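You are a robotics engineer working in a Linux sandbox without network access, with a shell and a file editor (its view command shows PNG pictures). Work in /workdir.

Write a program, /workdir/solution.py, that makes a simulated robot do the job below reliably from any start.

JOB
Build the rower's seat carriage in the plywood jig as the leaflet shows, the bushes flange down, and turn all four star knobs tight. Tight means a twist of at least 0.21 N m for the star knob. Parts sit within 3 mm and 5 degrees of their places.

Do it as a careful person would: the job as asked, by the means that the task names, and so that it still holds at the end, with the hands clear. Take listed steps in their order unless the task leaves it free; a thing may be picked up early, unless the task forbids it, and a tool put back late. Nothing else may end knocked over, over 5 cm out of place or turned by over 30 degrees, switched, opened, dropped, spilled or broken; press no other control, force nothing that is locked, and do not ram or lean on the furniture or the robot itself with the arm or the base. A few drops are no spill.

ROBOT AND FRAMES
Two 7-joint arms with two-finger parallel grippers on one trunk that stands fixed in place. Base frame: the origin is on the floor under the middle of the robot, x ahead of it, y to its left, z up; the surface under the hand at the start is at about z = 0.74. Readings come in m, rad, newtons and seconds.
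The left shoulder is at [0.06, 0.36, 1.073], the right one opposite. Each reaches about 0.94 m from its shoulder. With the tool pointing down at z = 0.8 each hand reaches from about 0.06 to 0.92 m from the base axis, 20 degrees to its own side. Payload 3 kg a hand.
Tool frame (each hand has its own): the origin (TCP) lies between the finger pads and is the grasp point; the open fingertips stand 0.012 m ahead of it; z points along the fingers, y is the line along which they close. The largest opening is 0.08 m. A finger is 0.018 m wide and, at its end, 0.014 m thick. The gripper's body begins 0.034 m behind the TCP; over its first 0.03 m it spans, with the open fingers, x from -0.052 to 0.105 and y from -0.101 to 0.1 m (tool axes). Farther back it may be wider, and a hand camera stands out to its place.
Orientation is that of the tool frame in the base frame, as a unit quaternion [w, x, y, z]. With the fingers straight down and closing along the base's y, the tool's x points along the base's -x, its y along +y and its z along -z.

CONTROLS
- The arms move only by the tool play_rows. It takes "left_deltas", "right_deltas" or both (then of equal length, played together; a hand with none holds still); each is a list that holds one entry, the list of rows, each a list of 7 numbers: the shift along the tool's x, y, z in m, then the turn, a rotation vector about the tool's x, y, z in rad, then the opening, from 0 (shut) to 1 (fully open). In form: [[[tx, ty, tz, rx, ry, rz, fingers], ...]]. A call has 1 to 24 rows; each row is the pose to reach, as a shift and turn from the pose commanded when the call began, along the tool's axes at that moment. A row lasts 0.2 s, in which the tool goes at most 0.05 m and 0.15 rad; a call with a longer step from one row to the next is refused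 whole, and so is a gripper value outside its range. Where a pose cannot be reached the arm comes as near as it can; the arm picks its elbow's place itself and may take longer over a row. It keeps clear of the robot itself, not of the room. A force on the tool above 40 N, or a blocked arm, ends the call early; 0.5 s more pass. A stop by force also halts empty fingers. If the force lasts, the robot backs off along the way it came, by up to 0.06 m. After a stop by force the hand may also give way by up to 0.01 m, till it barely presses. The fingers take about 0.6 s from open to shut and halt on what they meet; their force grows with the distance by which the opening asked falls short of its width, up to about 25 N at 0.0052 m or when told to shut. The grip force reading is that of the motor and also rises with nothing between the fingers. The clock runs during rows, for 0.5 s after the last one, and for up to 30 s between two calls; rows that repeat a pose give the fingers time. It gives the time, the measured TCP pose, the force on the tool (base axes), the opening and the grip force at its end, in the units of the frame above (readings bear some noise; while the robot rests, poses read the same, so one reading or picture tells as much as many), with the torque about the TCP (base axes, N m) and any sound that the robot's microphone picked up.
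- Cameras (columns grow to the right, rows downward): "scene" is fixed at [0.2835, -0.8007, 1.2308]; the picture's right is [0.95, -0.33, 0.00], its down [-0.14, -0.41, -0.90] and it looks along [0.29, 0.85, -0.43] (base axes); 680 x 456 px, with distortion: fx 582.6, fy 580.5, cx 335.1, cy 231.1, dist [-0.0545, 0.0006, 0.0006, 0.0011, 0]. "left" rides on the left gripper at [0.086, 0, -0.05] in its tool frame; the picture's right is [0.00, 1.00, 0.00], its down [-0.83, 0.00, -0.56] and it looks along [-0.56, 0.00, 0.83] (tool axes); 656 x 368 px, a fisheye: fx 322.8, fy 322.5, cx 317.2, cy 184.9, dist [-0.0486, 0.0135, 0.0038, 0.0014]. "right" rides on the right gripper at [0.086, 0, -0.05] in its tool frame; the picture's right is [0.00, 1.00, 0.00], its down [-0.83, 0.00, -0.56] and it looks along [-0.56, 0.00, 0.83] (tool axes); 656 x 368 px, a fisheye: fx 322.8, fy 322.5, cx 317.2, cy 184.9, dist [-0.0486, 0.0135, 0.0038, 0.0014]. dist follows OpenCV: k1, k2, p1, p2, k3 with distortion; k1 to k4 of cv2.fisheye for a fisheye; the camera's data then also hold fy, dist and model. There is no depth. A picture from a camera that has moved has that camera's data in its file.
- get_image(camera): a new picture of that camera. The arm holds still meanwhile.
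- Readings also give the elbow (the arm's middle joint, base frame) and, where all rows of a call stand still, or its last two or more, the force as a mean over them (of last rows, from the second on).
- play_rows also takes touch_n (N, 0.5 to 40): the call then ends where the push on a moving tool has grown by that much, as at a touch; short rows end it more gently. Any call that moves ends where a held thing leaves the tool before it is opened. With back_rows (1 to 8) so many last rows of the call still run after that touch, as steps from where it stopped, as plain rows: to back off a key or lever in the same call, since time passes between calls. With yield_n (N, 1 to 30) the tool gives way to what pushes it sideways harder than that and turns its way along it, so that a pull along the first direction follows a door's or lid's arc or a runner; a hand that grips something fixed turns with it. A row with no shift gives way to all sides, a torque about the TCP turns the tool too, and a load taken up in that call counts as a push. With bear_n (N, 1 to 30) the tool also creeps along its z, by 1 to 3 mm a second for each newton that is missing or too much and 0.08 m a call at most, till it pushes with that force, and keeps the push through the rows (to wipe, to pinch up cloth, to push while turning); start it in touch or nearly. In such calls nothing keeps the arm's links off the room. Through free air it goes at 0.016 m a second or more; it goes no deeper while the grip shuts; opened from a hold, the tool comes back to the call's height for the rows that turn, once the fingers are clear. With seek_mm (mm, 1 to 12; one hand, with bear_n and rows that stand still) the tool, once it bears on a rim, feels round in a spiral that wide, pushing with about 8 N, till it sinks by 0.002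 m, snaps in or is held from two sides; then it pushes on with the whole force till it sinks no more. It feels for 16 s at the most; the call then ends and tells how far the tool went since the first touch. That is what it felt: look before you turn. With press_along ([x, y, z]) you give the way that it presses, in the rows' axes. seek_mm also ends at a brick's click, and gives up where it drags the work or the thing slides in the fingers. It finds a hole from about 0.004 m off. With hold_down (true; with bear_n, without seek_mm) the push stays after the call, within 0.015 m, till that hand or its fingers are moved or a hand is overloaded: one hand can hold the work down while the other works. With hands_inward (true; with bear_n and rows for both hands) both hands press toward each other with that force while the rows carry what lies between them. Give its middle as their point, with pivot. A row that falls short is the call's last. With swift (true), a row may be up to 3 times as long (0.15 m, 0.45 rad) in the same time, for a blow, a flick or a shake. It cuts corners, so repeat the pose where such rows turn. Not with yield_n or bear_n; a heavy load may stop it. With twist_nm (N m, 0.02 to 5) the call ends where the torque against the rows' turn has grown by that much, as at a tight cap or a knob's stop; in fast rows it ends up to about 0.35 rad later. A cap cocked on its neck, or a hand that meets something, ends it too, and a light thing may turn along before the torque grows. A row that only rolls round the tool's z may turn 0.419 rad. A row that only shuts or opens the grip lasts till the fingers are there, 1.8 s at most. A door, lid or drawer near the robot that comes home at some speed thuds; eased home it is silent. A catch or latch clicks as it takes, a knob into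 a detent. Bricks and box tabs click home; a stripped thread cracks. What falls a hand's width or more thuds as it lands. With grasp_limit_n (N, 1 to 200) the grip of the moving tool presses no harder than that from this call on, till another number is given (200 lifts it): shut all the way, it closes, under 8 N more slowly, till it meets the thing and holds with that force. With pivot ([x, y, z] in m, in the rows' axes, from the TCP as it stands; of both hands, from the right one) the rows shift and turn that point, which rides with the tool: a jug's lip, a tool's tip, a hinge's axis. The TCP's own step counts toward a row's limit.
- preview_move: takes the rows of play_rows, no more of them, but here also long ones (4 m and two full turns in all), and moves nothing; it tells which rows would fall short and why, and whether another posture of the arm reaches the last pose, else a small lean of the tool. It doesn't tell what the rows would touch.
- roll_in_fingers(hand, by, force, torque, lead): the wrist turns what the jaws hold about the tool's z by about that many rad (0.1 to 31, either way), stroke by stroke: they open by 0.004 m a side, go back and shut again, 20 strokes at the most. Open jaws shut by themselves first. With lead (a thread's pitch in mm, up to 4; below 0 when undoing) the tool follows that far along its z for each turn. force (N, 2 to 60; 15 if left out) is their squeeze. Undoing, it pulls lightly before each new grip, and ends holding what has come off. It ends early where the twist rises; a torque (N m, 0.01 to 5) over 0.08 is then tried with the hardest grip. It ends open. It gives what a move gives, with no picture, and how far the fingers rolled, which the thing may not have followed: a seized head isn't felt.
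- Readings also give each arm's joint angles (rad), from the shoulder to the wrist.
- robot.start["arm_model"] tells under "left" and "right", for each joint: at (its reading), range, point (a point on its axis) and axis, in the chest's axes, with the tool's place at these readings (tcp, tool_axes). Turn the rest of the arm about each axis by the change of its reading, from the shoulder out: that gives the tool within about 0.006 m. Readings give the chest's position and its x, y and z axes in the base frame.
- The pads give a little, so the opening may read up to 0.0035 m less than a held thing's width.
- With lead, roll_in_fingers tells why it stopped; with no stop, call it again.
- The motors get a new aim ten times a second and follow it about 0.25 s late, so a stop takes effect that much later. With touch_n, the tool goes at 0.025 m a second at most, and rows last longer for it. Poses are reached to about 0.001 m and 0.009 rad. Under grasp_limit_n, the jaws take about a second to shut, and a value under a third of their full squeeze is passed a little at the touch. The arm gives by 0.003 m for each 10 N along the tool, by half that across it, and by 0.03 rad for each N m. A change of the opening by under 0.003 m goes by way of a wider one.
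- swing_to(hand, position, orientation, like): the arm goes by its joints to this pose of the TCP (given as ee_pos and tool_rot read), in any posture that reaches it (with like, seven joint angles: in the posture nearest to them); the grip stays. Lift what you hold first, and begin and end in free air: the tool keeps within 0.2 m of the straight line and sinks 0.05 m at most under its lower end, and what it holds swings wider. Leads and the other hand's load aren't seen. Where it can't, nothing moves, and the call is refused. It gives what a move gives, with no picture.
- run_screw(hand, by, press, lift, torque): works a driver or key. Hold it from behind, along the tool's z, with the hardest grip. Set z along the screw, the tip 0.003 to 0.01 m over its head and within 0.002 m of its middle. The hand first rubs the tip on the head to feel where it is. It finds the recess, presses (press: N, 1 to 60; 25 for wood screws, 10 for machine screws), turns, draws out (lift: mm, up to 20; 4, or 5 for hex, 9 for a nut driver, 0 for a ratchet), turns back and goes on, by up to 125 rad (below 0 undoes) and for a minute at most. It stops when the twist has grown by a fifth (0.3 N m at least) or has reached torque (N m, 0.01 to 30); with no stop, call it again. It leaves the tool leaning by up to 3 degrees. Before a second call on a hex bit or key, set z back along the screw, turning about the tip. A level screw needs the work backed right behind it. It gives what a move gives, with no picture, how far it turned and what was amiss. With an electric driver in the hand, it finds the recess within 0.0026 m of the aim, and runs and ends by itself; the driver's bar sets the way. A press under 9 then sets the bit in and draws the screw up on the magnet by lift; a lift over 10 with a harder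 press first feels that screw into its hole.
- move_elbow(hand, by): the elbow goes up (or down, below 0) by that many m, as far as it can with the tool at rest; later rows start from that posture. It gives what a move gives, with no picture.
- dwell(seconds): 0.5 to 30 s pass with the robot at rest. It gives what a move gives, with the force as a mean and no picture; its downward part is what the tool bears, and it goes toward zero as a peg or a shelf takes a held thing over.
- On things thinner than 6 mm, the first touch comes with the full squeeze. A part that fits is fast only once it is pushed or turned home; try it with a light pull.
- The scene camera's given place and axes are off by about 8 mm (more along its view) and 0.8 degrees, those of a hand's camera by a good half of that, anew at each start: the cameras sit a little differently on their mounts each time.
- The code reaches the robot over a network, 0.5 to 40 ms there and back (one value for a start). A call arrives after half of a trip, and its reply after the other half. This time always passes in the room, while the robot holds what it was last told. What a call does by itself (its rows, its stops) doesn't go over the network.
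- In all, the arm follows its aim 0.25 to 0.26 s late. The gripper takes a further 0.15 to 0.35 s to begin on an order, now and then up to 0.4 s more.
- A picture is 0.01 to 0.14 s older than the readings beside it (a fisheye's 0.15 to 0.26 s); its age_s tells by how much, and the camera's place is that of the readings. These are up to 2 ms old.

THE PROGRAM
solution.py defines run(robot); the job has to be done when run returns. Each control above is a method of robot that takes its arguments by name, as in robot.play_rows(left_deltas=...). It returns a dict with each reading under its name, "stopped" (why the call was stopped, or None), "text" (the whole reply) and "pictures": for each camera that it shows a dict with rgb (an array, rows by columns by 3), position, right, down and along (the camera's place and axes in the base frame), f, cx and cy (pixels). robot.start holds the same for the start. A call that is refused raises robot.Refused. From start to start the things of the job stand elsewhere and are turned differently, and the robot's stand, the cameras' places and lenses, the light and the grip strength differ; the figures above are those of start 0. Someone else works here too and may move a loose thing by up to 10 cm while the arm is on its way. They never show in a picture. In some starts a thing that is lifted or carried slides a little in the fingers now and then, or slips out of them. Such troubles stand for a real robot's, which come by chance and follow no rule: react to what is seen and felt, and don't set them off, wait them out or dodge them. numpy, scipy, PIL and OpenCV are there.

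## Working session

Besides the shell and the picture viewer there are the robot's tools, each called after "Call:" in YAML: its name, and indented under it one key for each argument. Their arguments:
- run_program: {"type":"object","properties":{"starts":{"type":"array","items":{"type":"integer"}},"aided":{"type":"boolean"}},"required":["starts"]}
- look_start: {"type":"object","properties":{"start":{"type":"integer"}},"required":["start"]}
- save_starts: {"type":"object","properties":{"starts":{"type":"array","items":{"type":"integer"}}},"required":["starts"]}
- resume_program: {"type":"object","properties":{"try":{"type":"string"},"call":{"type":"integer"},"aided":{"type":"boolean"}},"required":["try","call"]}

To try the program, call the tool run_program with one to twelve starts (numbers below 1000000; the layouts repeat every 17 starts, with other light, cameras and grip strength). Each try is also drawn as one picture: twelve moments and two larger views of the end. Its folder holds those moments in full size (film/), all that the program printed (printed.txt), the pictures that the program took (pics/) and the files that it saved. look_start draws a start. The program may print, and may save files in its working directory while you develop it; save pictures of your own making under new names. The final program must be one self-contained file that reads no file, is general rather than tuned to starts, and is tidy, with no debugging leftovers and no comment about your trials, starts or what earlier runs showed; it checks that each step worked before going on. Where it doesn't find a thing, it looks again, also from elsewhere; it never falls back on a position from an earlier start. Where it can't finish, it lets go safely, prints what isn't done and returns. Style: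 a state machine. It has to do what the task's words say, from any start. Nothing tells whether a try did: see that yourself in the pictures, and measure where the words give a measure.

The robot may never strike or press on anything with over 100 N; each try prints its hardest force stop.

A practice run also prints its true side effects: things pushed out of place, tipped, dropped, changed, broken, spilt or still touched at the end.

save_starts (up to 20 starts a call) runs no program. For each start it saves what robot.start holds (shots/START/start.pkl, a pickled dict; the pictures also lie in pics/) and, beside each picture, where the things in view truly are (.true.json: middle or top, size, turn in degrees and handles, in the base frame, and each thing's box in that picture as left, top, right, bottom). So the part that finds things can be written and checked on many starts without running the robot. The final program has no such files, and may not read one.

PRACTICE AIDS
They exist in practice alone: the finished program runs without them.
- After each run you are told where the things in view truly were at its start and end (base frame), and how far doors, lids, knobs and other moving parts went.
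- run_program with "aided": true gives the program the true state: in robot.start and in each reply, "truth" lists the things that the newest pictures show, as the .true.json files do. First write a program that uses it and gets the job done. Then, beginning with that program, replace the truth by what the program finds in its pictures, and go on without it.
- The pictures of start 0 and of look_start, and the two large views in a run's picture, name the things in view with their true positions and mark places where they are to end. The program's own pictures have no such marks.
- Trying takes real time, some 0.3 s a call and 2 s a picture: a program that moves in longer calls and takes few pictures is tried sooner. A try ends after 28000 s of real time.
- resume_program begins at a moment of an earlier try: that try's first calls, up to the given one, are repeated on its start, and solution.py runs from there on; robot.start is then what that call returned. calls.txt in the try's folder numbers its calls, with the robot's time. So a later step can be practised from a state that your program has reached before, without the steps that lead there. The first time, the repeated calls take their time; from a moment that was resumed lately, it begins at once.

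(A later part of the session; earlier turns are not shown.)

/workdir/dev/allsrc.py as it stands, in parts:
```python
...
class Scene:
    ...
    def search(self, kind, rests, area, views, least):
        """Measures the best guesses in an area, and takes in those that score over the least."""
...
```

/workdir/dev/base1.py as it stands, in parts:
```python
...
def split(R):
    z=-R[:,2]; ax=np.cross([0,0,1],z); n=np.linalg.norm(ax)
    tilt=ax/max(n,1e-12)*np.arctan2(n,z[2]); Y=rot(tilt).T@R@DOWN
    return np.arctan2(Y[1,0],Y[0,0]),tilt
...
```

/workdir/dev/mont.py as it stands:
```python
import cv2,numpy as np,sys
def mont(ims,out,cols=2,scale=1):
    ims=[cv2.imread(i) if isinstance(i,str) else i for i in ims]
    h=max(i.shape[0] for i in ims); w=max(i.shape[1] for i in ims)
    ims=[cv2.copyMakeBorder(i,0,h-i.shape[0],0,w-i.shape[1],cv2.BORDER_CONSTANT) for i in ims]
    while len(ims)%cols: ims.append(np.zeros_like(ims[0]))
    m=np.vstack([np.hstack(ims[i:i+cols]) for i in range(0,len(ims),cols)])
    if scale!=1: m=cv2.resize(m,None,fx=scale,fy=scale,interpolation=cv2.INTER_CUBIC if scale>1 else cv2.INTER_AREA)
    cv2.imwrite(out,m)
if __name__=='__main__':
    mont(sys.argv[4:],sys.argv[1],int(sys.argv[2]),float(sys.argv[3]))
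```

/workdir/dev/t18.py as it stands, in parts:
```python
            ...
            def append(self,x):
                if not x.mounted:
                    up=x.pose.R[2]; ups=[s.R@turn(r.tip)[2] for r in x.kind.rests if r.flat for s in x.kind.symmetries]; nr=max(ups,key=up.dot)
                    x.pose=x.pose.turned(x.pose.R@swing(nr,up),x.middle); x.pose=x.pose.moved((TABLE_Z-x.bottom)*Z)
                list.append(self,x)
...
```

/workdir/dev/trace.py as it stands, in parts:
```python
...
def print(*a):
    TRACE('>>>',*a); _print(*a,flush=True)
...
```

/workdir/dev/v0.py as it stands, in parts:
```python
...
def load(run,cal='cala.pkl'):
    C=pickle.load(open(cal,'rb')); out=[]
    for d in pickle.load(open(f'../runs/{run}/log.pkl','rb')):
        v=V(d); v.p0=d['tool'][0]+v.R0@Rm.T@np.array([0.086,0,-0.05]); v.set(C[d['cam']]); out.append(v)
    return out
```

Call:
resume_program:
  try: "022_start92"
  call: 696

```text
start 92: the program ran to its end; ended at 1101 s after 3 calls; force stops 0; side effects: none; picture: runs/023_start92/film.png
truly, at the start (base frame, m): flanged bush middle [0.631, 0.164, 0.766], turned -164.0 degrees; large roller middle [0.567, -0.33, 0.764], turned 169.0 degrees; flanged bush middle [0.649, 0.395, 0.748], turned -104.0 degrees; large roller middle [0.629, -0.433, 0.764], turned 114.0 degrees; flanged bush middle [0.532, 0.152, 0.766], turned -130.0 degrees; small roller middle [0.702, -0.333, 0.764], turned -174.0 degrees; flanged bush middle [0.582, 0.063, 0.766], turned -25.0 degrees; small roller middle [0.582, -0.211, 0.764], turned -32.0 degrees; seat block middle [0.508, 0.05, 0.766], turned -149.0 degrees; cover plate middle [0.841, -0.335, 0.763], turned 90.0 degrees; star knob middle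 [0.944, 0.349, 0.751], turned 160.0 degrees; star knob middle [0.583, -0.036, 0.751], turned -97.0 degrees; star knob middle [0.589, 0.226, 0.751], turned 13.0 degrees; star knob middle [0.849, 0.019, 0.751], turned 16.0 degrees; peg board middle [0.741, 0.286, 0.752], turned -95.0 degrees; axle plate middle [0.707, -0.05, 0.789], turned -90.0 degrees
truly, at the end (base frame, m): flanged bush middle [0.669, -0.003, 0.788], turned 171.0 degrees; large roller middle [0.735, -0.125, 0.788], turned -160.0 degrees; flanged bush middle [0.735, -0.125, 0.788], turned 48.0 degrees; large roller middle [0.735, 0.025, 0.788], turned 144.0 degrees; flanged bush middle [0.669, -0.098, 0.788], turned -144.0 degrees; small roller middle [0.669, -0.003, 0.788], turned -152.0 degrees; flanged bush middle [0.735, 0.025, 0.788], turned -67.0 degrees; small roller middle [0.669, -0.099, 0.788], turned -5.0 degrees; seat block middle [0.75, -0.05, 0.788], turned -90.0 degrees; cover plate middle [0.707, -0.05, 0.825], turned -90.0 degrees; star knob middle [0.944, 0.349, 0.751], turned 160.0 degrees; star knob middle [0.735, -0.125, 0.829], turned 152.0 degrees; star knob middle [0.589, 0.226, 0.751], turned 13.0 degrees; star knob middle [0.877, 0.014, 0.754], turned -169.0 degrees; axle plate middle [0.707, -0.05, 0.789], turned -90.0 degrees; plate rest middle [0.813, -0.311, 0.746], turned -77.0 degrees
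924.9 [0.7342, -0.1259, 0.8425] [0.001, -0.501, 0.866, -0.001] [0.134, 0.801, 0.25, 1.501, -0.236, 0.866, -0.586] 0.0285 ["right joints allow a turn about the tool's z of: [3.142, -3.316]", 'the right tool went since the first touch: [-0.0006, -0.0006, 0.0]', 'stopped in row 4 (right hand): it sank and bears again, or is held from two sides; the commanded pose is now the measured one']
989.4 [0.7348, -0.1254, 0.8382] [0.0, 0.771, 0.637, -0.003] [0.56, 0.82, -0.284, 1.485, 0.267, 0.88, 1.953] 0.0443 ['fingers rolled: 18.5', 'strokes: 7']
1052.3 [0.7344, -0.1259, 0.8352] [-0.003, 0.774, 0.633, 0.002] [0.56, 0.82, -0.283, 1.496, 0.283, 0.864, 1.95] 0.0443 ['fingers rolled: 15.708', 'strokes: 6']
1101.0 [0.7343, -0.1253, 0.8352] [-0.001, 0.943, -0.334, 0.0] [0.166, 0.81, 0.209, 1.496, -0.195, 0.857, -2.019] 0.0442 ['fingers rolled: 4.259', 'strokes: 6', 'stopped: the twist at the wrist rose to the torque asked for']
```

```bash
cd /workdir; cp dev/solution_022.py solution.py; ls runs | tail -3
```

```text
022_start93
022_start94
023_start92
```

```bash
cd /workdir/dev; cat > a15.py <<'EOF'
from util import *
import re
from scipy.spatial.transform import Rotation
first=True
for r in sorted(glob.glob(f'/workdir/runs/{sys.argv[1]}_*')):
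    try: C=pickle.load(open(r+'/calls.pkl','rb'))
    except Exception as e: continue
    line=''
    for i,c in enumerate(C):
        if c['name']=='roll_in_fingers' and 'text' in c:
            h=c['args']['hand']
            def yaw(c):
                w,*x=c[h+'_tool_rot']; R=Rotation.from_quat([*x,w]).as_matrix(); return np.arctan2(-R[1,0],-R[0,0])
            if C[i-1]['name']!='roll_in_fingers': line=f"{r[-2:]} {h[0]} y{yaw(C[i-1]):5.2f} q{C[i-1][h+'_joint angles'][6]:5.2f} q3{C[i-1][h+'_joint angles'][2]:5.2f}"
            t=c['text']
            line+=f" | {float(re.search('rolled: ([-0-9.]+)',t)[1]):5.2f}/{re.search('strokes: ([0-9]+)',t)[1]} {c['clock']-C[i-1]['clock']:3.0f}s y{yaw(c):5.2f} q{c[h+'_joint angles'][6]:5.2f} q3{c[h+'_joint angles'][2]:5.2f} z{c[h+'_ee_pos'][2]*1000:.1f}"
            if C[i+1]['name']!='roll_in_fingers': print(line)
EOF
python3 a15.py 019; python3 a15.py 018 | head -30; python3 - <<'EOF'
import pickle
L=pickle.load(open('/workdir/runs/023_start92/probe.pkl','rb'))
print(L[0].get('arm_model',{}).get('right',{}).get('range'),L[0].get('arm_model',{}).get('left',{}).get('range'))
print(L[-1]['text'])
EOF
python3 -c "
import cv2,numpy as np
ims=[cv2.imread('/workdir/runs/022_start92/film/'+n) for n in ('08_1052s.png','09_1325s.png')]
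print(ims[0].shape)
cv2.imwrite('/workdir/dev/m.png',np.hstack(ims))"
```

```text
59 l y-1.03 q-0.62 q3 0.28 | 18.68/7  65s y 2.27 q-3.38 q3 0.69 z839.9 | 15.71/6  65s y 2.26 q-3.38 q3 0.67 z836.7 |  0.38/2  24s y-1.51 q-1.09 q3 0.25 z836.4
59 l y-1.05 q-0.59 q3 0.23 | 18.85/7  66s y 2.07 q-3.44 q3 0.77 z838.4 | 15.71/6  64s y 2.06 q-3.45 q3 0.77 z834.7 |  0.82/2  27s y-1.13 q-0.67 q3 0.24 z834.5
59 l y-1.07 q-0.50 q3 0.23 | 18.68/7  66s y 2.25 q-3.31 q3 0.63 z840.7 | 15.71/6  65s y 2.24 q-3.31 q3 0.62 z837.2 |  0.65/2  26s y-0.68 q-0.18 q3 0.08 z837.1
59 r y 1.06 q-0.31 q3 0.31 | 18.15/7  65s y-1.40 q 1.89 q3-0.18 z841.6 | 15.71/6  64s y-1.41 q 1.89 q3-0.20 z838.0 |  0.73/2  25s y 1.64 q-0.89 q3 0.35 z837.7
60 l y-1.03 q-0.57 q3-0.01 | 19.02/7  66s y 1.91 q-3.48 q3 0.77 z839.4 | 15.71/6  66s y 1.90 q-3.46 q3 0.78 z837.5 |  0.19/2  23s y-1.57 q-0.91 q3 0.31 z837.4
60 l y-1.04 q-0.35 q3 0.26 | 19.20/7  67s y 1.72 q-3.50 q3 0.89 z839.5 | 15.53/6  65s y 1.89 q-3.35 q3 0.87 z837.0 |  0.47/2  25s y-0.84 q-0.17 q3 0.24 z836.8
60 l y-1.09 q-0.30 q3 0.28 | 19.02/7  67s y 1.87 q-3.40 q3 0.73 z840.6 | 15.71/6  65s y 1.85 q-3.41 q3 0.72 z839.0 |  0.30/2  24s y-1.80 q-0.99 q3 0.30 z838.7
60 l y-1.08 q-0.27 q3 0.24 | 19.20/7  69s y 1.71 q-3.44 q3 0.84 z840.3 | 14.87/7  75s y 2.70 q-2.53 q3 0.68 z838.5
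61 l y-1.05 q-0.80 q3-0.22 | 18.85/7  65s y 2.09 q-3.46 q3 0.68 z844.6 | 15.71/6  63s y 2.07 q-3.44 q3 0.72 z842.4 |  0.38/2  22s y-1.60 q-1.07 q3 0.28 z842.3
61 l y-1.09 q-0.48 q3 0.32 | 19.02/7  66s y 1.87 q-3.50 q3 0.84 z843.0 | 15.53/6  64s y 2.04 q-3.33 q3 0.80 z841.3 |  0.21/2  23s y-1.45 q-0.82 q3 0.32 z841.6
61 l y-1.07 q-0.39 q3 0.26 | 18.85/7  65s y 2.07 q-3.34 q3 0.69 z839.3 | 15.71/6  63s y 2.06 q-3.34 q3 0.67 z836.3 |  0.65/2  25s y-0.86 q-0.24 q3 0.13 z836.8
61 l y-1.03 q-0.39 q3 0.22 | 19.02/7  67s y 1.93 q-3.33 q3 0.85 z840.8 | 15.71/6  64s y 1.92 q-3.33 q3 0.86 z841.2 |  0.04/2  22s y-1.40 q-0.71 q3 0.36 z841.5
62 r y 1.05 q-0.53 q3 0.12 | 18.50/7  64s y-1.76 q 2.06 q3-0.30 z838.7 | 15.71/6  63s y-1.76 q 2.06 q3-0.27 z835.7 |  3.21/4  44s y 2.66 q-1.89 q3 0.54 z835.3
62 l y-1.04 q-0.44 q3 0.26 | 19.02/7  65s y 1.92 q-3.44 q3 0.80 z839.9 | 15.71/6  62s y 1.91 q-3.44 q3 0.79 z838.2 |  0.04/2  22s y-1.52 q-0.87 q3 0.30 z838.4
62 l y-1.05 q-0.36 q3 0.28 | 19.02/7  64s y 1.90 q-3.34 q3 0.87 z839.0 | 15.71/6  63s y 1.89 q-3.34 q3 0.86 z836.7 |  0.30/2  23s y-1.77 q-0.99 q3 0.42 z836.3
62 l y-1.07 q-0.30 q3 0.17 | 19.20/7  66s y 1.71 q-3.44 q3 0.83 z839.4 | 15.71/6  63s y 1.71 q-3.44 q3 0.83 z836.1 |  0.54/2  24s y-1.20 q-0.39 q3 0.27 z836.1
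63 r y 1.01 q-0.43 q3-0.01 | 18.33/7  64s y-1.61 q 2.05 q3-0.28 z840.8 | 15.71/6  63s y-1.63 q 2.08 q3-0.25 z837.8 |  1.52/3  25s y 0.64 q 0.04 q3 0.17 z838.0
63 l y-1.05 q-0.58 q3 0.29 | 18.85/7  64s y 2.08 q-3.43 q3 0.82 z838.9 | 15.71/6  63s y 2.08 q-3.43 q3 0.81 z836.9 |  0.21/2  22s y-1.50 q-1.00 q3 0.34 z837.0
63 l y-1.06 q-0.51 q3 0.30 | 19.02/7  65s y 1.89 q-3.48 q3 0.88 z839.9 | 15.71/6  63s y 1.90 q-3.48 q3 0.88 z836.7 |  0.19/2  22s y-1.62 q-1.00 q3 0.40 z836.7
63 l y-1.06 q-0.33 q3 0.36 | 19.02/7  65s y 1.89 q-3.34 q3 0.87 z839.5 | 15.71/6  63s y 1.89 q-3.35 q3 0.86 z836.5 |  0.54/2  23s y-0.96 q-0.27 q3 0.27 z836.0
64 l y-1.04 q-0.52 q3 0.37 | 18.85/7  64s y 2.09 q-3.40 q3 0.81 z839.6 | 15.71/6  63s y 2.08 q-3.42 q3 0.81 z838.0 |  1.03/2  27s y-1.22 q-0.75 q3 0.28 z838.2
64 l y-1.06 q-0.50 q3 0.29 | 19.02/7  65s y 1.89 q-3.48 q3 0.87 z839.4 | 15.71/6  62s y 1.89 q-3.48 q3 0.88 z836.6 |  0.65/2  24s y-1.04 q-0.49 q3 0.29 z836.1
64 l y-1.01 q-0.30 q3 0.33 | 19.02/7  65s y 1.95 q-3.36 q3 0.79 z839.9 | 15.71/6  63s y 1.94 q-3.37 q3 0.77 z838.4 |  0.65/2  24s y-0.86 q-0.22 q3 0.18 z837.6
64 l y-1.04 q-0.37 q3 0.25 | 19.02/7  64s y 1.91 q-3.33 q3 0.85 z839.4 | 15.71/6  63s y 1.90 q-3.32 q3 0.84 z836.5 |  0.19/2  21s y-1.47 q-0.71 q3 0.35 z836.5
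65 r y 1.05 q-0.89 q3-0.26 | 18.85/7  64s y-2.10 q 2.08 q3-0.58 z838.1 | 15.71/6  63s y-2.11 q 2.07 q3-0.59 z835.2 |  0.82/2  25s y 1.05 q-0.71 q3 0.04 z835.1
65 l y-1.05 q-0.41 q3 0.09 | 19.02/7  66s y 1.91 q-3.39 q3 0.74 z839.4 | 15.71/6  64s y 1.91 q-3.38 q3 0.76 z837.0 |  0.04/2  22s y-1.48 q-0.74 q3 0.27 z837.1
65 l y-1.05 q-0.21 q3 0.27 | 19.20/7  66s y 1.74 q-3.40 q3 0.83 z839.6 | 15.71/6  64s y 1.73 q-3.41 q3 0.83 z837.6 |  0.04/2  22s y-1.59 q-0.72 q3 0.33 z837.3
65 l y-1.05 q-0.13 q3 0.26 | 19.20/7  67s y 1.74 q-3.38 q3 0.76 z839.2 | 15.71/6  64s y 1.74 q-3.40 q3 0.76 z836.8 |  0.56/2  23s y-1.16 q-0.28 q3 0.21 z837.1
66 l y-1.05 q-0.48 q3 0.20 | 19.02/7  67s y 1.88 q-3.49 q3 0.81 z839.0 | 15.53/6  66s y 2.03 q-3.35 q3 0.79 z836.5 |  0.19/2  23s y-1.54 q-0.89 q3 0.31 z836.3
66 l y-1.05 q-0.35 q3 0.27 | 19.20/7  66s y 1.72 q-3.50 q3 0.88 z838.4 | 15.53/6  65s y 1.87 q-3.36 q3 0.86 z835.7 |  0.47/2  26s y-0.92 q-0.23 q3 0.25 z835.4
66 l y-1.05 q-0.26 q3 0.30 | 19.02/7  67s y 1.89 q-3.39 q3 0.73 z840.2 | 15.71/6  65s y 1.86 q-3.41 q3 0.72 z838.3 |  0.82/2  27s y-1.16 q-0.40 q3 0.19 z837.3
66 l y-1.05 q-0.24 q3 0.25 | 19.20/7  66s y 1.72 q-3.42 q3 0.84 z838.9 | 15.71/6  66s y 1.70 q-3.43 q3 0.83 z836.8 |  0.73/2  25s y-1.30 q-0.46 q3 0.28 z836.5
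67 r y 1.05 q-0.63 q3 0.13 | 18.68/7  65s y-1.93 q 2.07 q3-0.43 z847.0 | 15.53/6  64s y-1.77 q 1.96 q3-0.31 z844.5 |  1.75/3  33s y 0.58 q-0.14 q3 0.13 z844.2
67 l y-1.05 q-0.39 q3 0.31 | 18.85/7  65s y 2.08 q-3.34 q3 0.72 z838.6 | 15.71/6  64s y 2.08 q-3.35 q3 0.71 z835.7 |  0.19/2  22s y-1.47 q-0.83 q3 0.25 z835.8
67 l y-1.02 q-0.30 q3 0.26 | 19.02/7  66s y 1.94 q-3.34 q3 0.79 z840.1 | 15.71/6  64s y 1.93 q-3.35 q3 0.78 z837.6 |  0.02/2  22s y-1.50 q-0.76 q3 0.30 z837.8
67 l y-1.05 q-0.25 q3 0.23 | 19.02/7  64s y 1.92 q-3.31 q3 0.71 z839.7 | 15.71/6  63s y 1.91 q-3.32 q3 0.72 z837.2 |  0.04/2  22s y-1.43 q-0.62 q3 0.24 z837.0
68 l y-1.04 q-0.66 q3 0.03 | 18.85/7  67s y 2.09 q-3.44 q3 0.72 z839.5 | 15.71/6  66s y 2.06 q-3.46 q3 0.74 z837.6 |  0.21/2  23s y-1.51 q-1.00 q3 0.28 z837.6
68 l y-1.05 q-0.45 q3 0.31 | 19.02/7  66s y 1.89 q-3.46 q3 0.83 z838.8 | 15.71/6  65s y 1.87 q-3.47 q3 0.81 z836.8 |  0.47/2  25s y-0.83 q-0.26 q3 0.20 z836.6
68 l y-1.06 q-0.40 q3 0.24 | 18.85/7  67s y 2.07 q-3.33 q3 0.68 z839.5 | 15.71/6  65s y 2.05 q-3.36 q3 0.68 z838.3 |  0.65/2  26s y-0.78 q-0.17 q3 0.11 z838.2
68 r y 1.03 q-0.41 q3 0.09 | 18.33/7  66s y-1.60 q 2.03 q3-0.26 z839.0 | 15.71/6  65s y-1.62 q 2.05 q3-0.24 z836.6 |  0.73/2  25s y 1.67 q-0.90 q3 0.37 z836.8
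69 l y-1.05 q-0.52 q3 0.39 | 18.85/7  66s y 2.08 q-3.43 q3 0.84 z840.1 | 15.71/6  64s y 2.06 q-3.44 q3 0.81 z838.1 |  0.19/2  23s y-1.53 q-1.02 q3 0.34 z837.9
69 l y-1.08 q-0.52 q3 0.33 | 19.02/7  65s y 1.88 q-3.49 q3 0.89 z839.3 | 15.71/6  64s y 1.87 q-3.48 q3 0.87 z837.6 |  0.65/2  25s y-1.03 q-0.46 q3 0.28 z837.3
69 l y-1.05 q-0.40 q3 0.23 | 19.02/7  66s y 1.90 q-3.41 q3 0.78 z839.5 | 15.71/6  63s y 1.89 q-3.42 q3 0.78 z838.1 |  0.30/2  23s y-1.65 q-0.94 q3 0.33 z838.1
70 l y-1.05 q-0.59 q3 0.05 | 18.85/7  68s y 2.08 q-3.39 q3 0.71 z840.3 | 15.71/6  65s y 2.07 q-3.40 q3 0.74 z837.2 |  0.19/2  25s y-1.58 q-1.01 q3 0.30 z836.8
70 l y-1.00 q-0.37 q3 0.22 | 19.02/7  66s y 1.96 q-3.37 q3 0.81 z840.3 | 15.71/6  66s y 1.94 q-3.38 q3 0.82 z837.6 |  0.65/2  25s y-0.84 q-0.22 q3 0.21 z837.6
70 l y-1.09 q-0.37 q3 0.28 | 18.85/7  68s y 2.04 q-3.38 q3 0.63 z838.8 | 15.71/6  66s y 2.03 q-3.38 q3 0.62 z836.1 |  0.65/2  26s y-0.83 q-0.18 q3 0.09 z836.2
70 l y-1.12 q-0.45 q3 0.15 |  0.02/2  13s y-1.17 q-0.49 q3 0.15 z836.2
70 l y-1.07 q-0.34 q3 0.19 | 19.02/7  67s y 1.89 q-3.36 q3 0.75 z840.9 | 15.71/6  66s y 1.88 q-3.36 q3 0.76 z839.1 |  0.38/2  24s y-1.73 q-0.92 q3 0.31 z838.9
[[-2.86234, 2.86234], [-1.72788, 1.72788], [-2.86234, 2.86234], [0.10472, 3.03687], [-2.86234, 2.86234], [-0.57596, 3.12414], [-3.64774, 2.07694]] [[-2.86234, 2.86234], [-1.72788, 1.72788], [-2.86234, 2.86234], [0.10472, 3.03687], [-2.86234, 2.86234], [-0.57596, 3.12414], [-3.64774, 2.07694]]
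clock: 1101.0
left_ee_pos: [0.3598, 0.3595, 1.0495]
left_tool_rot: [0.001, 0.0, 1.0, 0.001]
left_ft_force: [0.1, 0.4, -0.2]
left_mean force: [0.06, -0.08, 0.12]
left_ft_torque: [-0.02, 0.03, -0.01]
left_opening: 0.0798
left_gripper_force: 0.1
left_joint angles: [-0.229, -0.819, 0.223, 2.826, 0.178, 1.126, -0.152]
left_elbow: [-0.1075, 0.3036, 1.3485]
right_ee_pos: [0.7343, -0.1253, 0.8352]
right_tool_rot: [-0.001, 0.943, -0.334, 0.0]
right_ft_force: [0.3, 0.7, 0.3]
right_mean force: [0.16, 0.02, 0.05]
right_ft_torque: [-0.04, -0.03, 0.02]
right_opening: 0.0442
right_gripper_force: 0.0
right_joint angles: [0.166, 0.81, 0.209, 1.496, -0.195, 0.857, -2.019]
right_elbow: [0.3392, -0.2972, 1.2338]
chest position: [-0.0, 0.0001, 1.073]
chest axes: [[1.0, 0.0, 0.0], [0.0, 1.0, 0.0], [0.0, 0.0, 1.0]]
fingers rolled: 4.259
strokes: 6
stopped: the twist at the wrist rose to the torque asked for
(400, 640, 3)
```

View /workdir/dev/m.png

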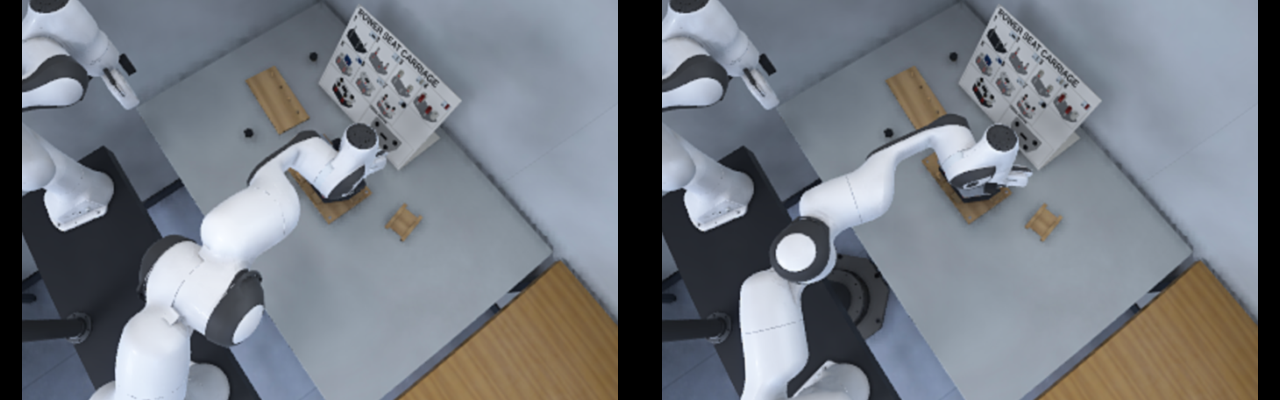

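```bash
cd /workdir; cat > dev/probe3.py <<'EOF'
import pickle
def run(robot):
    log=[]
    def show(r):
        log.append({k:v for k,v in r.items() if k!='pictures'}); pickle.dump(log,open('probe.pkl','wb'))
        print(r['clock'],r['right_ee_pos'],r['right_tool_rot'],r['right_joint angles'],r['right_opening'],r['stopped'],[l[:360] for l in r['text'].split('\n') if not l.startswith(('clock','left_','right_','chest','stops so'))])
    show(robot.start)
    for i in range(3):
        r=robot.roll_in_fingers(hand='right',by=31,force=15,torque=0.32,lead=1.25); show(r)
        if 'twist' in r['text']: break
EOF
cp dev/probe3.py solution.py
```

```text
(no output)
```

Call:
resume_program:
  try: "022_start92"
  call: 699

```text
start 92: the program ran to its end; ended at 1210 s after 3 calls; force stops 0; side effects: rc knob1 is still touched; picture: runs/024_start92/film.png
truly, at the start (base frame, m): flanged bush middle [0.631, 0.164, 0.766], turned -164.0 degrees; large roller middle [0.567, -0.33, 0.764], turned 169.0 degrees; flanged bush middle [0.649, 0.395, 0.748], turned -104.0 degrees; large roller middle [0.629, -0.433, 0.764], turned 114.0 degrees; flanged bush middle [0.532, 0.152, 0.766], turned -130.0 degrees; small roller middle [0.702, -0.333, 0.764], turned -174.0 degrees; flanged bush middle [0.582, 0.063, 0.766], turned -25.0 degrees; small roller middle [0.582, -0.211, 0.764], turned -32.0 degrees; seat block middle [0.508, 0.05, 0.766], turned -149.0 degrees; cover plate middle [0.841, -0.335, 0.763], turned 90.0 degrees; star knob middle [0.944, 0.349, 0.751], turned 160.0 degrees; star knob middle [0.583, -0.036, 0.751], turned -97.0 degrees; star knob middle [0.589, 0.226, 0.751], turned 13.0 degrees; star knob middle [0.849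, 0.019, 0.751], turned 16.0 degrees; peg board middle [0.741, 0.286, 0.752], turned -95.0 degrees; axle plate middle [0.707, -0.05, 0.789], turned -90.0 degrees
truly, at the end (base frame, m): large roller middle [0.734, -0.124, 0.788], turned -161.0 degrees; large roller middle [0.735, 0.025, 0.788], turned 144.0 degrees; small roller middle [0.669, -0.003, 0.788], turned -152.0 degrees; small roller middle [0.669, -0.099, 0.788], turned -5.0 degrees; seat block middle [0.75, -0.05, 0.788], turned -90.0 degrees; cover plate middle [0.707, -0.05, 0.825], turned -90.0 degrees; star knob middle [0.944, 0.349, 0.751], turned 160.0 degrees; star knob middle [0.734, -0.125, 0.829], turned 154.0 degrees; star knob middle [0.589, 0.226, 0.751], turned 13.0 degrees; axle plate middle [0.707, -0.05, 0.789], turned -90.0 degrees; plate rest middle [0.813, -0.311, 0.746], turned -77.0 degrees; leaflet middle [0.999, 0.046, 0.873], turned -88.0 degrees; peg board middle [0.741, 0.286, 0.752], turned -95.0 degrees
1108.2 [0.7323, -0.1277, 0.8366] [-0.003, 0.915, 0.404, 0.0] [1.143, 1.346, -1.271, 1.429, 1.302, 1.318, 2.094] 0.0305 the arm has no room for the strokes ['fingers rolled: 4.189', 'strokes: 7', 'stopped: the arm has no room for the strokes']
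1147.7 [0.7322, -0.1277, 0.8364] [-0.003, 0.916, 0.402, 0.001] [1.152, 1.372, -1.299, 1.428, 1.333, 1.34, 2.093] 0.0304 the arm has no room for the strokes ['fingers rolled: 0.035', 'strokes: 5', 'stopped: the arm has no room for the strokes']
1179.7 [0.7321, -0.1277, 0.8362] [-0.004, 0.917, 0.4, -0.001] [1.159, 1.403, -1.332, 1.426, 1.372, 1.368, 2.094] 0.0304 the arm has no room for the strokes ['fingers rolled: 0.035', 'strokes: 5', 'stopped: the arm has no room for the strokes']
1209.7 [0.7321, -0.1277, 0.8361] [-0.004, 0.918, 0.397, 0.0] [1.168, 1.438, -1.368, 1.426, 1.412, 1.396, 2.093] 0.0305 the arm has no room for the strokes ['fingers rolled: 0.035', 'strokes: 5', 'stopped: the arm has no room for the strokes']
```

```bash
cd /workdir; cp dev/solution_022.py solution.py; ls runs | tail -3
```

```text
022_start94
023_start92
024_start92
```

```bash
cd /workdir/dev; cat ed.py; cat util.py; cat t12.py | head -60; python3 - <<'EOF'
import pickle,glob,collections
n=collections.Counter()
for r in glob.glob('/workdir/runs/019_*/calls.pkl'):
    for c in pickle.load(open(r,'rb')):
        if c['name']=='roll_in_fingers': n[c['stopped']]+=1
        if 'twist_nm' in c['args']: n['T '+str(c['stopped'])[:40]]+=1
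print(n)
EOF
grep -h "\] proof" ../runs/019_*/trace.txt | cut -c1-230 | head -50
```

```text
def sub(f,a,b):
    f='/workdir/src/'+[n for n in __import__('os').listdir('/workdir/src') if n.startswith(f)][0]
    s=open(f).read(); assert s.count(a)==1,(f,a,s.count(a)); open(f,'w').write(s.replace(a,b))
import os; os.environ["OMP_NUM_THREADS"]="1"; os.environ["OPENBLAS_NUM_THREADS"]="1"
import sys,pickle,glob,time,os,importlib,numpy as np,cv2
sys.path.insert(0,'/workdir/dev')
from mont import mont
np.set_printoptions(precision=4,suppress=True,linewidth=170)
src=''.join(open(f).read()+'\n\n' for f in sorted(glob.glob('/workdir/src/m*.py')))
exec(compile(src,'allsrc','exec'))
open('/workdir/dev/allsrc.py','w').write(src)
def loadviews(run):
    L=pickle.load(open(glob.glob(f'/workdir/runs/{run}/log.pkl')[-1],'rb')); cams={h:Camera() for h in HANDS}; vs=[]
    for d in L:
        if d['cam']=='scene': continue
        v=View(d,cams[d['cam']],np.array(d['tool'][0]),d.get('opening',0.08)); v.d=d; v.name=d['name']; vs.append(v)
    return vs,cams
def truth(vs):
    T={}
    for v in vs:
        for t in v.d.get('truth') or []: T[(t['name'],tuple(t['centre']))]=t
    return list(T.values())
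def overlay(v,bodies,scale=2,at=None,half=60,gain=1.0):
    im=np.clip(v.d['rgb'][...,::-1]*float(gain),0,255).astype(np.uint8); o=np.zeros(2)
    if at is not None:
        c=v.project(at).round().astype(int); o=c-half
        im=cv2.getRectSubPix(im,(2*half+1,2*half+1),tuple(map(float,c)))
    im=cv2.resize(im,None,fx=scale,fy=scale,interpolation=cv2.INTER_CUBIC)
    for b in bodies:
        ol=v.outline(b,[x for x in bodies if x is not b])
        if ol is None: continue
        for p in (ol.pixels-o+0.5)*scale-0.5: cv2.circle(im,tuple((p*16).astype(int)),12 if scale<3 else 18,(0,255,0),-1,cv2.LINE_AA,4)
    return im
def mosaic(vs,z=0.74,x=(0.2,1.15),y=(-0.75,0.8),res=0.0012):
    Xg,Yg=np.meshgrid(np.arange(x[1],x[0],-res),np.arange(y[1],y[0],-res),indexing='ij'); P=np.stack([Xg,Yg,np.full_like(Xg,z)],-1)
    best=np.full(Xg.shape,1e9); out=np.zeros((*Xg.shape,3),np.float32)
    for v in vs:
        uv=v.project(P).astype(np.float32); d=np.linalg.norm(P-v.pose.p,axis=-1)+10*~v.read(v.usable,uv)
        im=cv2.remap(v.colour,uv[...,0],uv[...,1],cv2.INTER_LINEAR); m=(d<best)&(d<5); out[m]=im[m]; best[m]=d[m]
    return np.clip(out*128,0,255).astype(np.uint8)[...,::-1].copy()
KN={'flanged bush':BUSH,'large roller':LARGE_ROLLER,'small roller':SMALL_ROLLER,'seat block':BLOCK,'cover plate':COVER,'star knob':KNOB,'peg board':PEG_BOARD,'plate rest':PLATE_REST,'leaflet':LEAFLET,'axle plate':JIG}
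def calibrated(run):
    vs,cams=loadviews(run); T=truth(vs)
    J=[np.array(t['centre']) for t in T if t['name']=='axle plate'][0]
    jig=Thing.of(JIG,Pose(J*[1,1,0]+[0,0,0.74]))
    for h in HANDS:
        cv=[v for v in vs if v.name=='cal' and v.camera is cams[h]]
        if cv: fit(jig,cv,[0.01,0.01,0.001,1e-4,1e-4,0.05],reaches=(14,10,6,4,3,2,2,1.5,1.5),camera=cams[h])
    return vs,cams,T,jig
def true_thing(t):
    k=KN[t['name']]; yaw=np.radians(t['yaw'])+(0 if k in(KNOB,) else np.pi/2)
    if k is LEAFLET: yaw=np.radians(t['yaw'])+np.pi/2
    c=np.array(t['centre']); P=k.resting(k.rests[0],yaw,c*[1,1,0]+[0,0,t['foot_top_z'][0] if k is not JIG else 0.74])
    th=Thing.of(k,P); th.pose=P.moved((c-th.middle)*[1,1,0]); return th
def TRACE(*a): print(*a)
cv2.setNumThreads(1)
from t5 import *
def load(run):
    L=pickle.load(open(f'/workdir/runs/{run}/log.pkl','rb')); return L
def job_at(run,i,n):
    L=load(run); job=mk(n); job.scene.things=[Thing(KINDS[k].shape,Pose(p,R),KINDS[k],s,m) for k,p,R,m,s in L[i]['things']]
    for s in job.slots: s.part=first(t for t in job.scene.things if t.mounted and job.scene.is_at(t,s))
    return job
def views(run,idx=None):
    L=load(run); fs=sorted((f for f in glob.glob(f'/workdir/runs/{run}/pics/*.png') if not os.path.basename(f).startswith('000')),key=lambda f:int(os.path.basename(f).split('_')[0]))
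    assert len(fs)==len(L),(len(fs),len(L))
    cams={h:Camera() for h in HANDS}; vs={}
    first5={h:[i for i,d in enumerate(L) if d['cam']==h][:5] for h in HANDS}
    want=sorted(set(range(len(L)) if idx is None else idx(L) if callable(idx) else idx)|set(first5['left'])|set(first5['right']))
    for i in want:
        d=L[i]; d['rgb']=cv2.imread(fs[i])[...,::-1]; v=View(d,cams[d['cam']],np.array(d['tool'][0]),d['opening']); v.d=d; vs[i]=v
    for h in HANDS: cams[h].error=Pose(*[d for d in L if d['cam']==h][-1]['err'])
    return L,vs
def scene_of(d):
    sc=Scene(); sc.things=[Thing(KINDS[k].shape,Pose(p,R),KINDS[k],s,m) for k,p,R,m,s in d['things']]; return sc
if __name__=='__main__':
    job=job_at('013_start19',100,2); pl=job.planner; a=job.arms[0]; jig=job.scene.jig
    for th in job.scene.loose(BUSH):
        print(jig.pose.local(th.pose.p),jig.pose.local(th.pose.apply(0.052*Z)),th.pose.R[:,2])
        res=[]
        for g in grips_on(th,False):
            obs=pl.obstacles(a,th); op=g.width+0.008
            gaps=[min((hand_at(g.tool.backed(b),op).gap(o,0.02),getattr(getattr(o,'kind',None),'name','x')) for o in obs) for b in (0,0.025)]
            st=[bool(standing(g.load,g.width,up)) for up in th.kind.stands]
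            if any(st): res.append((round(min(gaps)[0]*1000,1),min(gaps)[1],round(g.back*1000,1),round(np.degrees(np.arccos(-g.tool.R[2,2]))),g.tool.R[:,0].round(1),g.load.pose.local(np.zeros(3)).round(3),st,[pl.reaches(a,[g.tool]) for a in job.arms],round(hand_at(g.tool,op).gap(th)*1000,1)))
        for r in sorted(res,key=lambda r:-r[0])[:15]: print('    ',r)
Counter({None: 93, 'the twist at the wrist rose to the torque asked for': 48, 'T stopped in row 3 (left hand): the torque': 24, 'T stopped in row 2 (left hand): the torque': 16, 'T stopped in row 3 (right hand): the torqu': 3, 'T stopped in row 2 (right hand): the torqu': 2, 'T None': 1, 'T stopped in row 4 (right hand): the torqu': 1, 'T stopped in row 7 (left hand): the torque': 1})
[1022 v85 c564] proof stopped in row 3 (left hand): the torque grew by the amount asked; the commanded pose is now the measured one [-0.25, -0.11, -0.24] 0.0277
[1198 v89 c612] proof stopped in row 3 (left hand): the torque grew by the amount asked; the commanded pose is now the measured one [0.06, 0.37, -0.01] 0.0282
[1382 v93 c659] proof stopped in row 2 (left hand): the torque grew by the amount asked; the commanded pose is now the measured one [-0.06, -0.17, -0.17] 0.0281
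[1602 v101 c736] proof stopped in row 4 (right hand): the torque grew by the amount asked; the commanded pose is now the measured one [-0.14, 0.19, -0.18] 0.0282
[1140 v102 c587] proof stopped in row 3 (left hand): the torque grew by the amount asked; the commanded pose is now the measured one [-0.04, 0.1, -0.27] 0.028
[1292 v106 c625] proof stopped in row 2 (left hand): the torque grew by the amount asked; the commanded pose is now the measured one [-0.07, 0.04, -0.25] 0.0281
[1477 v110 c668] proof stopped in row 3 (left hand): the torque grew by the amount asked; the commanded pose is now the measured one [-0.28, 0.0, -0.14] 0.028
[1668 v114 c715] proof stopped in row 2 (left hand): the torque grew by the amount asked; the commanded pose is now the measured one [0.03, 0.06, -0.14] 0.0284
[1225 v152 c841] proof stopped in row 3 (left hand): the torque grew by the amount asked; the commanded pose is now the measured one [-0.14, -0.09, 0.04] 0.0281
[1399 v156 c884] proof stopped in row 2 (left hand): the torque grew by the amount asked; the commanded pose is now the measured one [0.08, -0.05, 0.0] 0.0285
[1590 v160 c926] proof stopped in row 2 (left hand): the torque grew by the amount asked; the commanded pose is now the measured one [-0.33, -0.04, -0.14] 0.0282
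[1774 v164 c971] proof stopped in row 3 (left hand): the torque grew by the amount asked; the commanded pose is now the measured one [-0.02, 0.07, -0.11] 0.0279
[1148 v130 c782] proof stopped in row 2 (right hand): the torque grew by the amount asked; the commanded pose is now the measured one [0.12, -0.15, -0.01] 0.0281
[1387 v154 c911] proof stopped in row 2 (left hand): the torque grew by the amount asked; the commanded pose is now the measured one [0.0, -0.05, 0.05] 0.0283
[1564 v158 c956] proof stopped in row 2 (left hand): the torque grew by the amount asked; the commanded pose is now the measured one [0.13, 0.26, -0.18] 0.0283
[1787 v166 c1032] proof stopped in row 2 (left hand): the torque grew by the amount asked; the commanded pose is now the measured one [0.23, -0.3, -0.21] 0.0282
[1078 v90 c584] proof stopped in row 3 (right hand): the torque grew by the amount asked; the commanded pose is now the measured one [0.09, -0.11, -0.08] 0.0282
[1255 v94 c631] proof stopped in row 2 (left hand): the torque grew by the amount asked; the commanded pose is now the measured one [-0.04, -0.17, -0.12] 0.0283
[1437 v98 c676] proof stopped in row 3 (left hand): the torque grew by the amount asked; the commanded pose is now the measured one [0.2, 0.11, -0.3] 0.0285
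[1636 v102 c724] proof stopped in row 3 (left hand): the torque grew by the amount asked; the commanded pose is now the measured one [0.16, 0.09, -0.27] 0.0281
[ 951 v82 c552] proof stopped in row 3 (left hand): the torque grew by the amount asked; the commanded pose is now the measured one [-0.02, -0.06, -0.04] 0.0282
[1137 v86 c594] proof stopped in row 2 (left hand): the torque grew by the amount asked; the commanded pose is now the measured one [0.03, 0.02, -0.14] 0.0286
[1325 v90 c636] proof stopped in row 3 (left hand): the torque grew by the amount asked; the commanded pose is now the measured one [0.17, -0.08, -0.22] 0.0284
[1496 v94 c678] proof stopped in row 3 (left hand): the torque grew by the amount asked; the commanded pose is now the measured one [0.09, 0.23, -0.07] 0.0283
[1065 v86 c544] proof stopped in row 3 (right hand): the torque grew by the amount asked; the commanded pose is now the measured one [-0.12, -0.02, -0.01] 0.0285
[1231 v90 c590] proof stopped in row 3 (left hand): the torque grew by the amount asked; the commanded pose is now the measured one [0.1, -0.08, -0.2] 0.0283
[1390 v94 c625] proof stopped in row 2 (left hand): the torque grew by the amount asked; the commanded pose is now the measured one [0.07, 0.12, -0.07] 0.0282
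[1591 v98 c672] proof stopped in row 3 (left hand): the torque grew by the amount asked; the commanded pose is now the measured one [0.09, 0.03, -0.17] 0.0284
[1113 v122 c698] proof stopped in row 3 (left hand): the torque grew by the amount asked; the commanded pose is now the measured one [0.06, -0.11, -0.02] 0.0278
[1277 v126 c738] proof stopped in row 2 (left hand): the torque grew by the amount asked; the commanded pose is now the measured one [0.09, -0.21, -0.06] 0.0282
[1458 v130 c782] proof stopped in row 7 (left hand): the torque grew by the amount asked; the commanded pose is now the measured one [-0.36, -0.04, -0.02] 0.0279
[1657 v138 c861] proof stopped in row 3 (left hand): the torque grew by the amount asked; the commanded pose is now the measured one [-0.2, 0.14, -0.19] 0.0279
[1357 v132 c742] proof stopped in row 3 (right hand): the torque grew by the amount asked; the commanded pose is now the measured one [-0.06, 0.03, 0.07] 0.0283
[1533 v136 c781] proof stopped in row 2 (left hand): the torque grew by the amount asked; the commanded pose is now the measured one [0.2, -0.09, -0.2] 0.0284
[1718 v140 c823] proof stopped in row 3 (left hand): the torque grew by the amount asked; the commanded pose is now the measured one [-0.21, -0.04, -0.17] 0.0281
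[1919 v144 c868] proof stopped in row 2 (left hand): the torque grew by the amount asked; the commanded pose is now the measured one [0.04, 0.03, -0.2] 0.0281
[ 936 v82 c516] proof stopped in row 3 (left hand): the torque grew by the amount asked; the commanded pose is now the measured one [0.14, -0.12, -0.32] 0.0281
[1094 v86 c551] proof stopped in row 3 (left hand): the torque grew by the amount asked; the commanded pose is now the measured one [0.22, 0.21, -0.09] 0.0279
[1281 v90 c590] proof stopped in row 3 (left hand): the torque grew by the amount asked; the commanded pose is now the measured one [0.3, 0.18, -0.19] 0.0282
[1493 v98 c661] proof stopped in row 2 (right hand): the torque grew by the amount asked; the commanded pose is now the measured one [0.34, -0.15, 0.04] 0.028
[1007 v82 c553] proof stopped in row 3 (left hand): the torque grew by the amount asked; the commanded pose is now the measured one [-0.26, 0.08, -0.08] 0.0282
[1187 v86 c595] proof stopped in row 3 (left hand): the torque grew by the amount asked; the commanded pose is now the measured one [0.13, -0.12, -0.08] 0.0283
[1448 v110 c711] proof stopped in row 3 (left hand): the torque grew by the amount asked; the commanded pose is now the measured one [-0.17, -0.3, -0.23] 0.028
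[1034 v90 c599] proof stopped in row 3 (left hand): the torque grew by the amount asked; the commanded pose is now the measured one [0.09, 0.05, -0.08] 0.0279
[1217 v94 c642] proof stopped in row 2 (left hand): the torque grew by the amount asked; the commanded pose is now the measured one [-0.31, 0.19, -0.26] 0.0282
[1412 v98 c683] proof None [-0.15, 0.03, 0.4] 0.0281
[1428 v98 c686] proof stopped in row 2 (left hand): the torque grew by the amount asked; the commanded pose is now the measured one [0.03, -0.61, 0.1] 0.0282
[1628 v102 c731] proof stopped in row 3 (left hand): the torque grew by the amount asked; the commanded pose is now the measured one [0.08, 0.31, -0.04] 0.028
```

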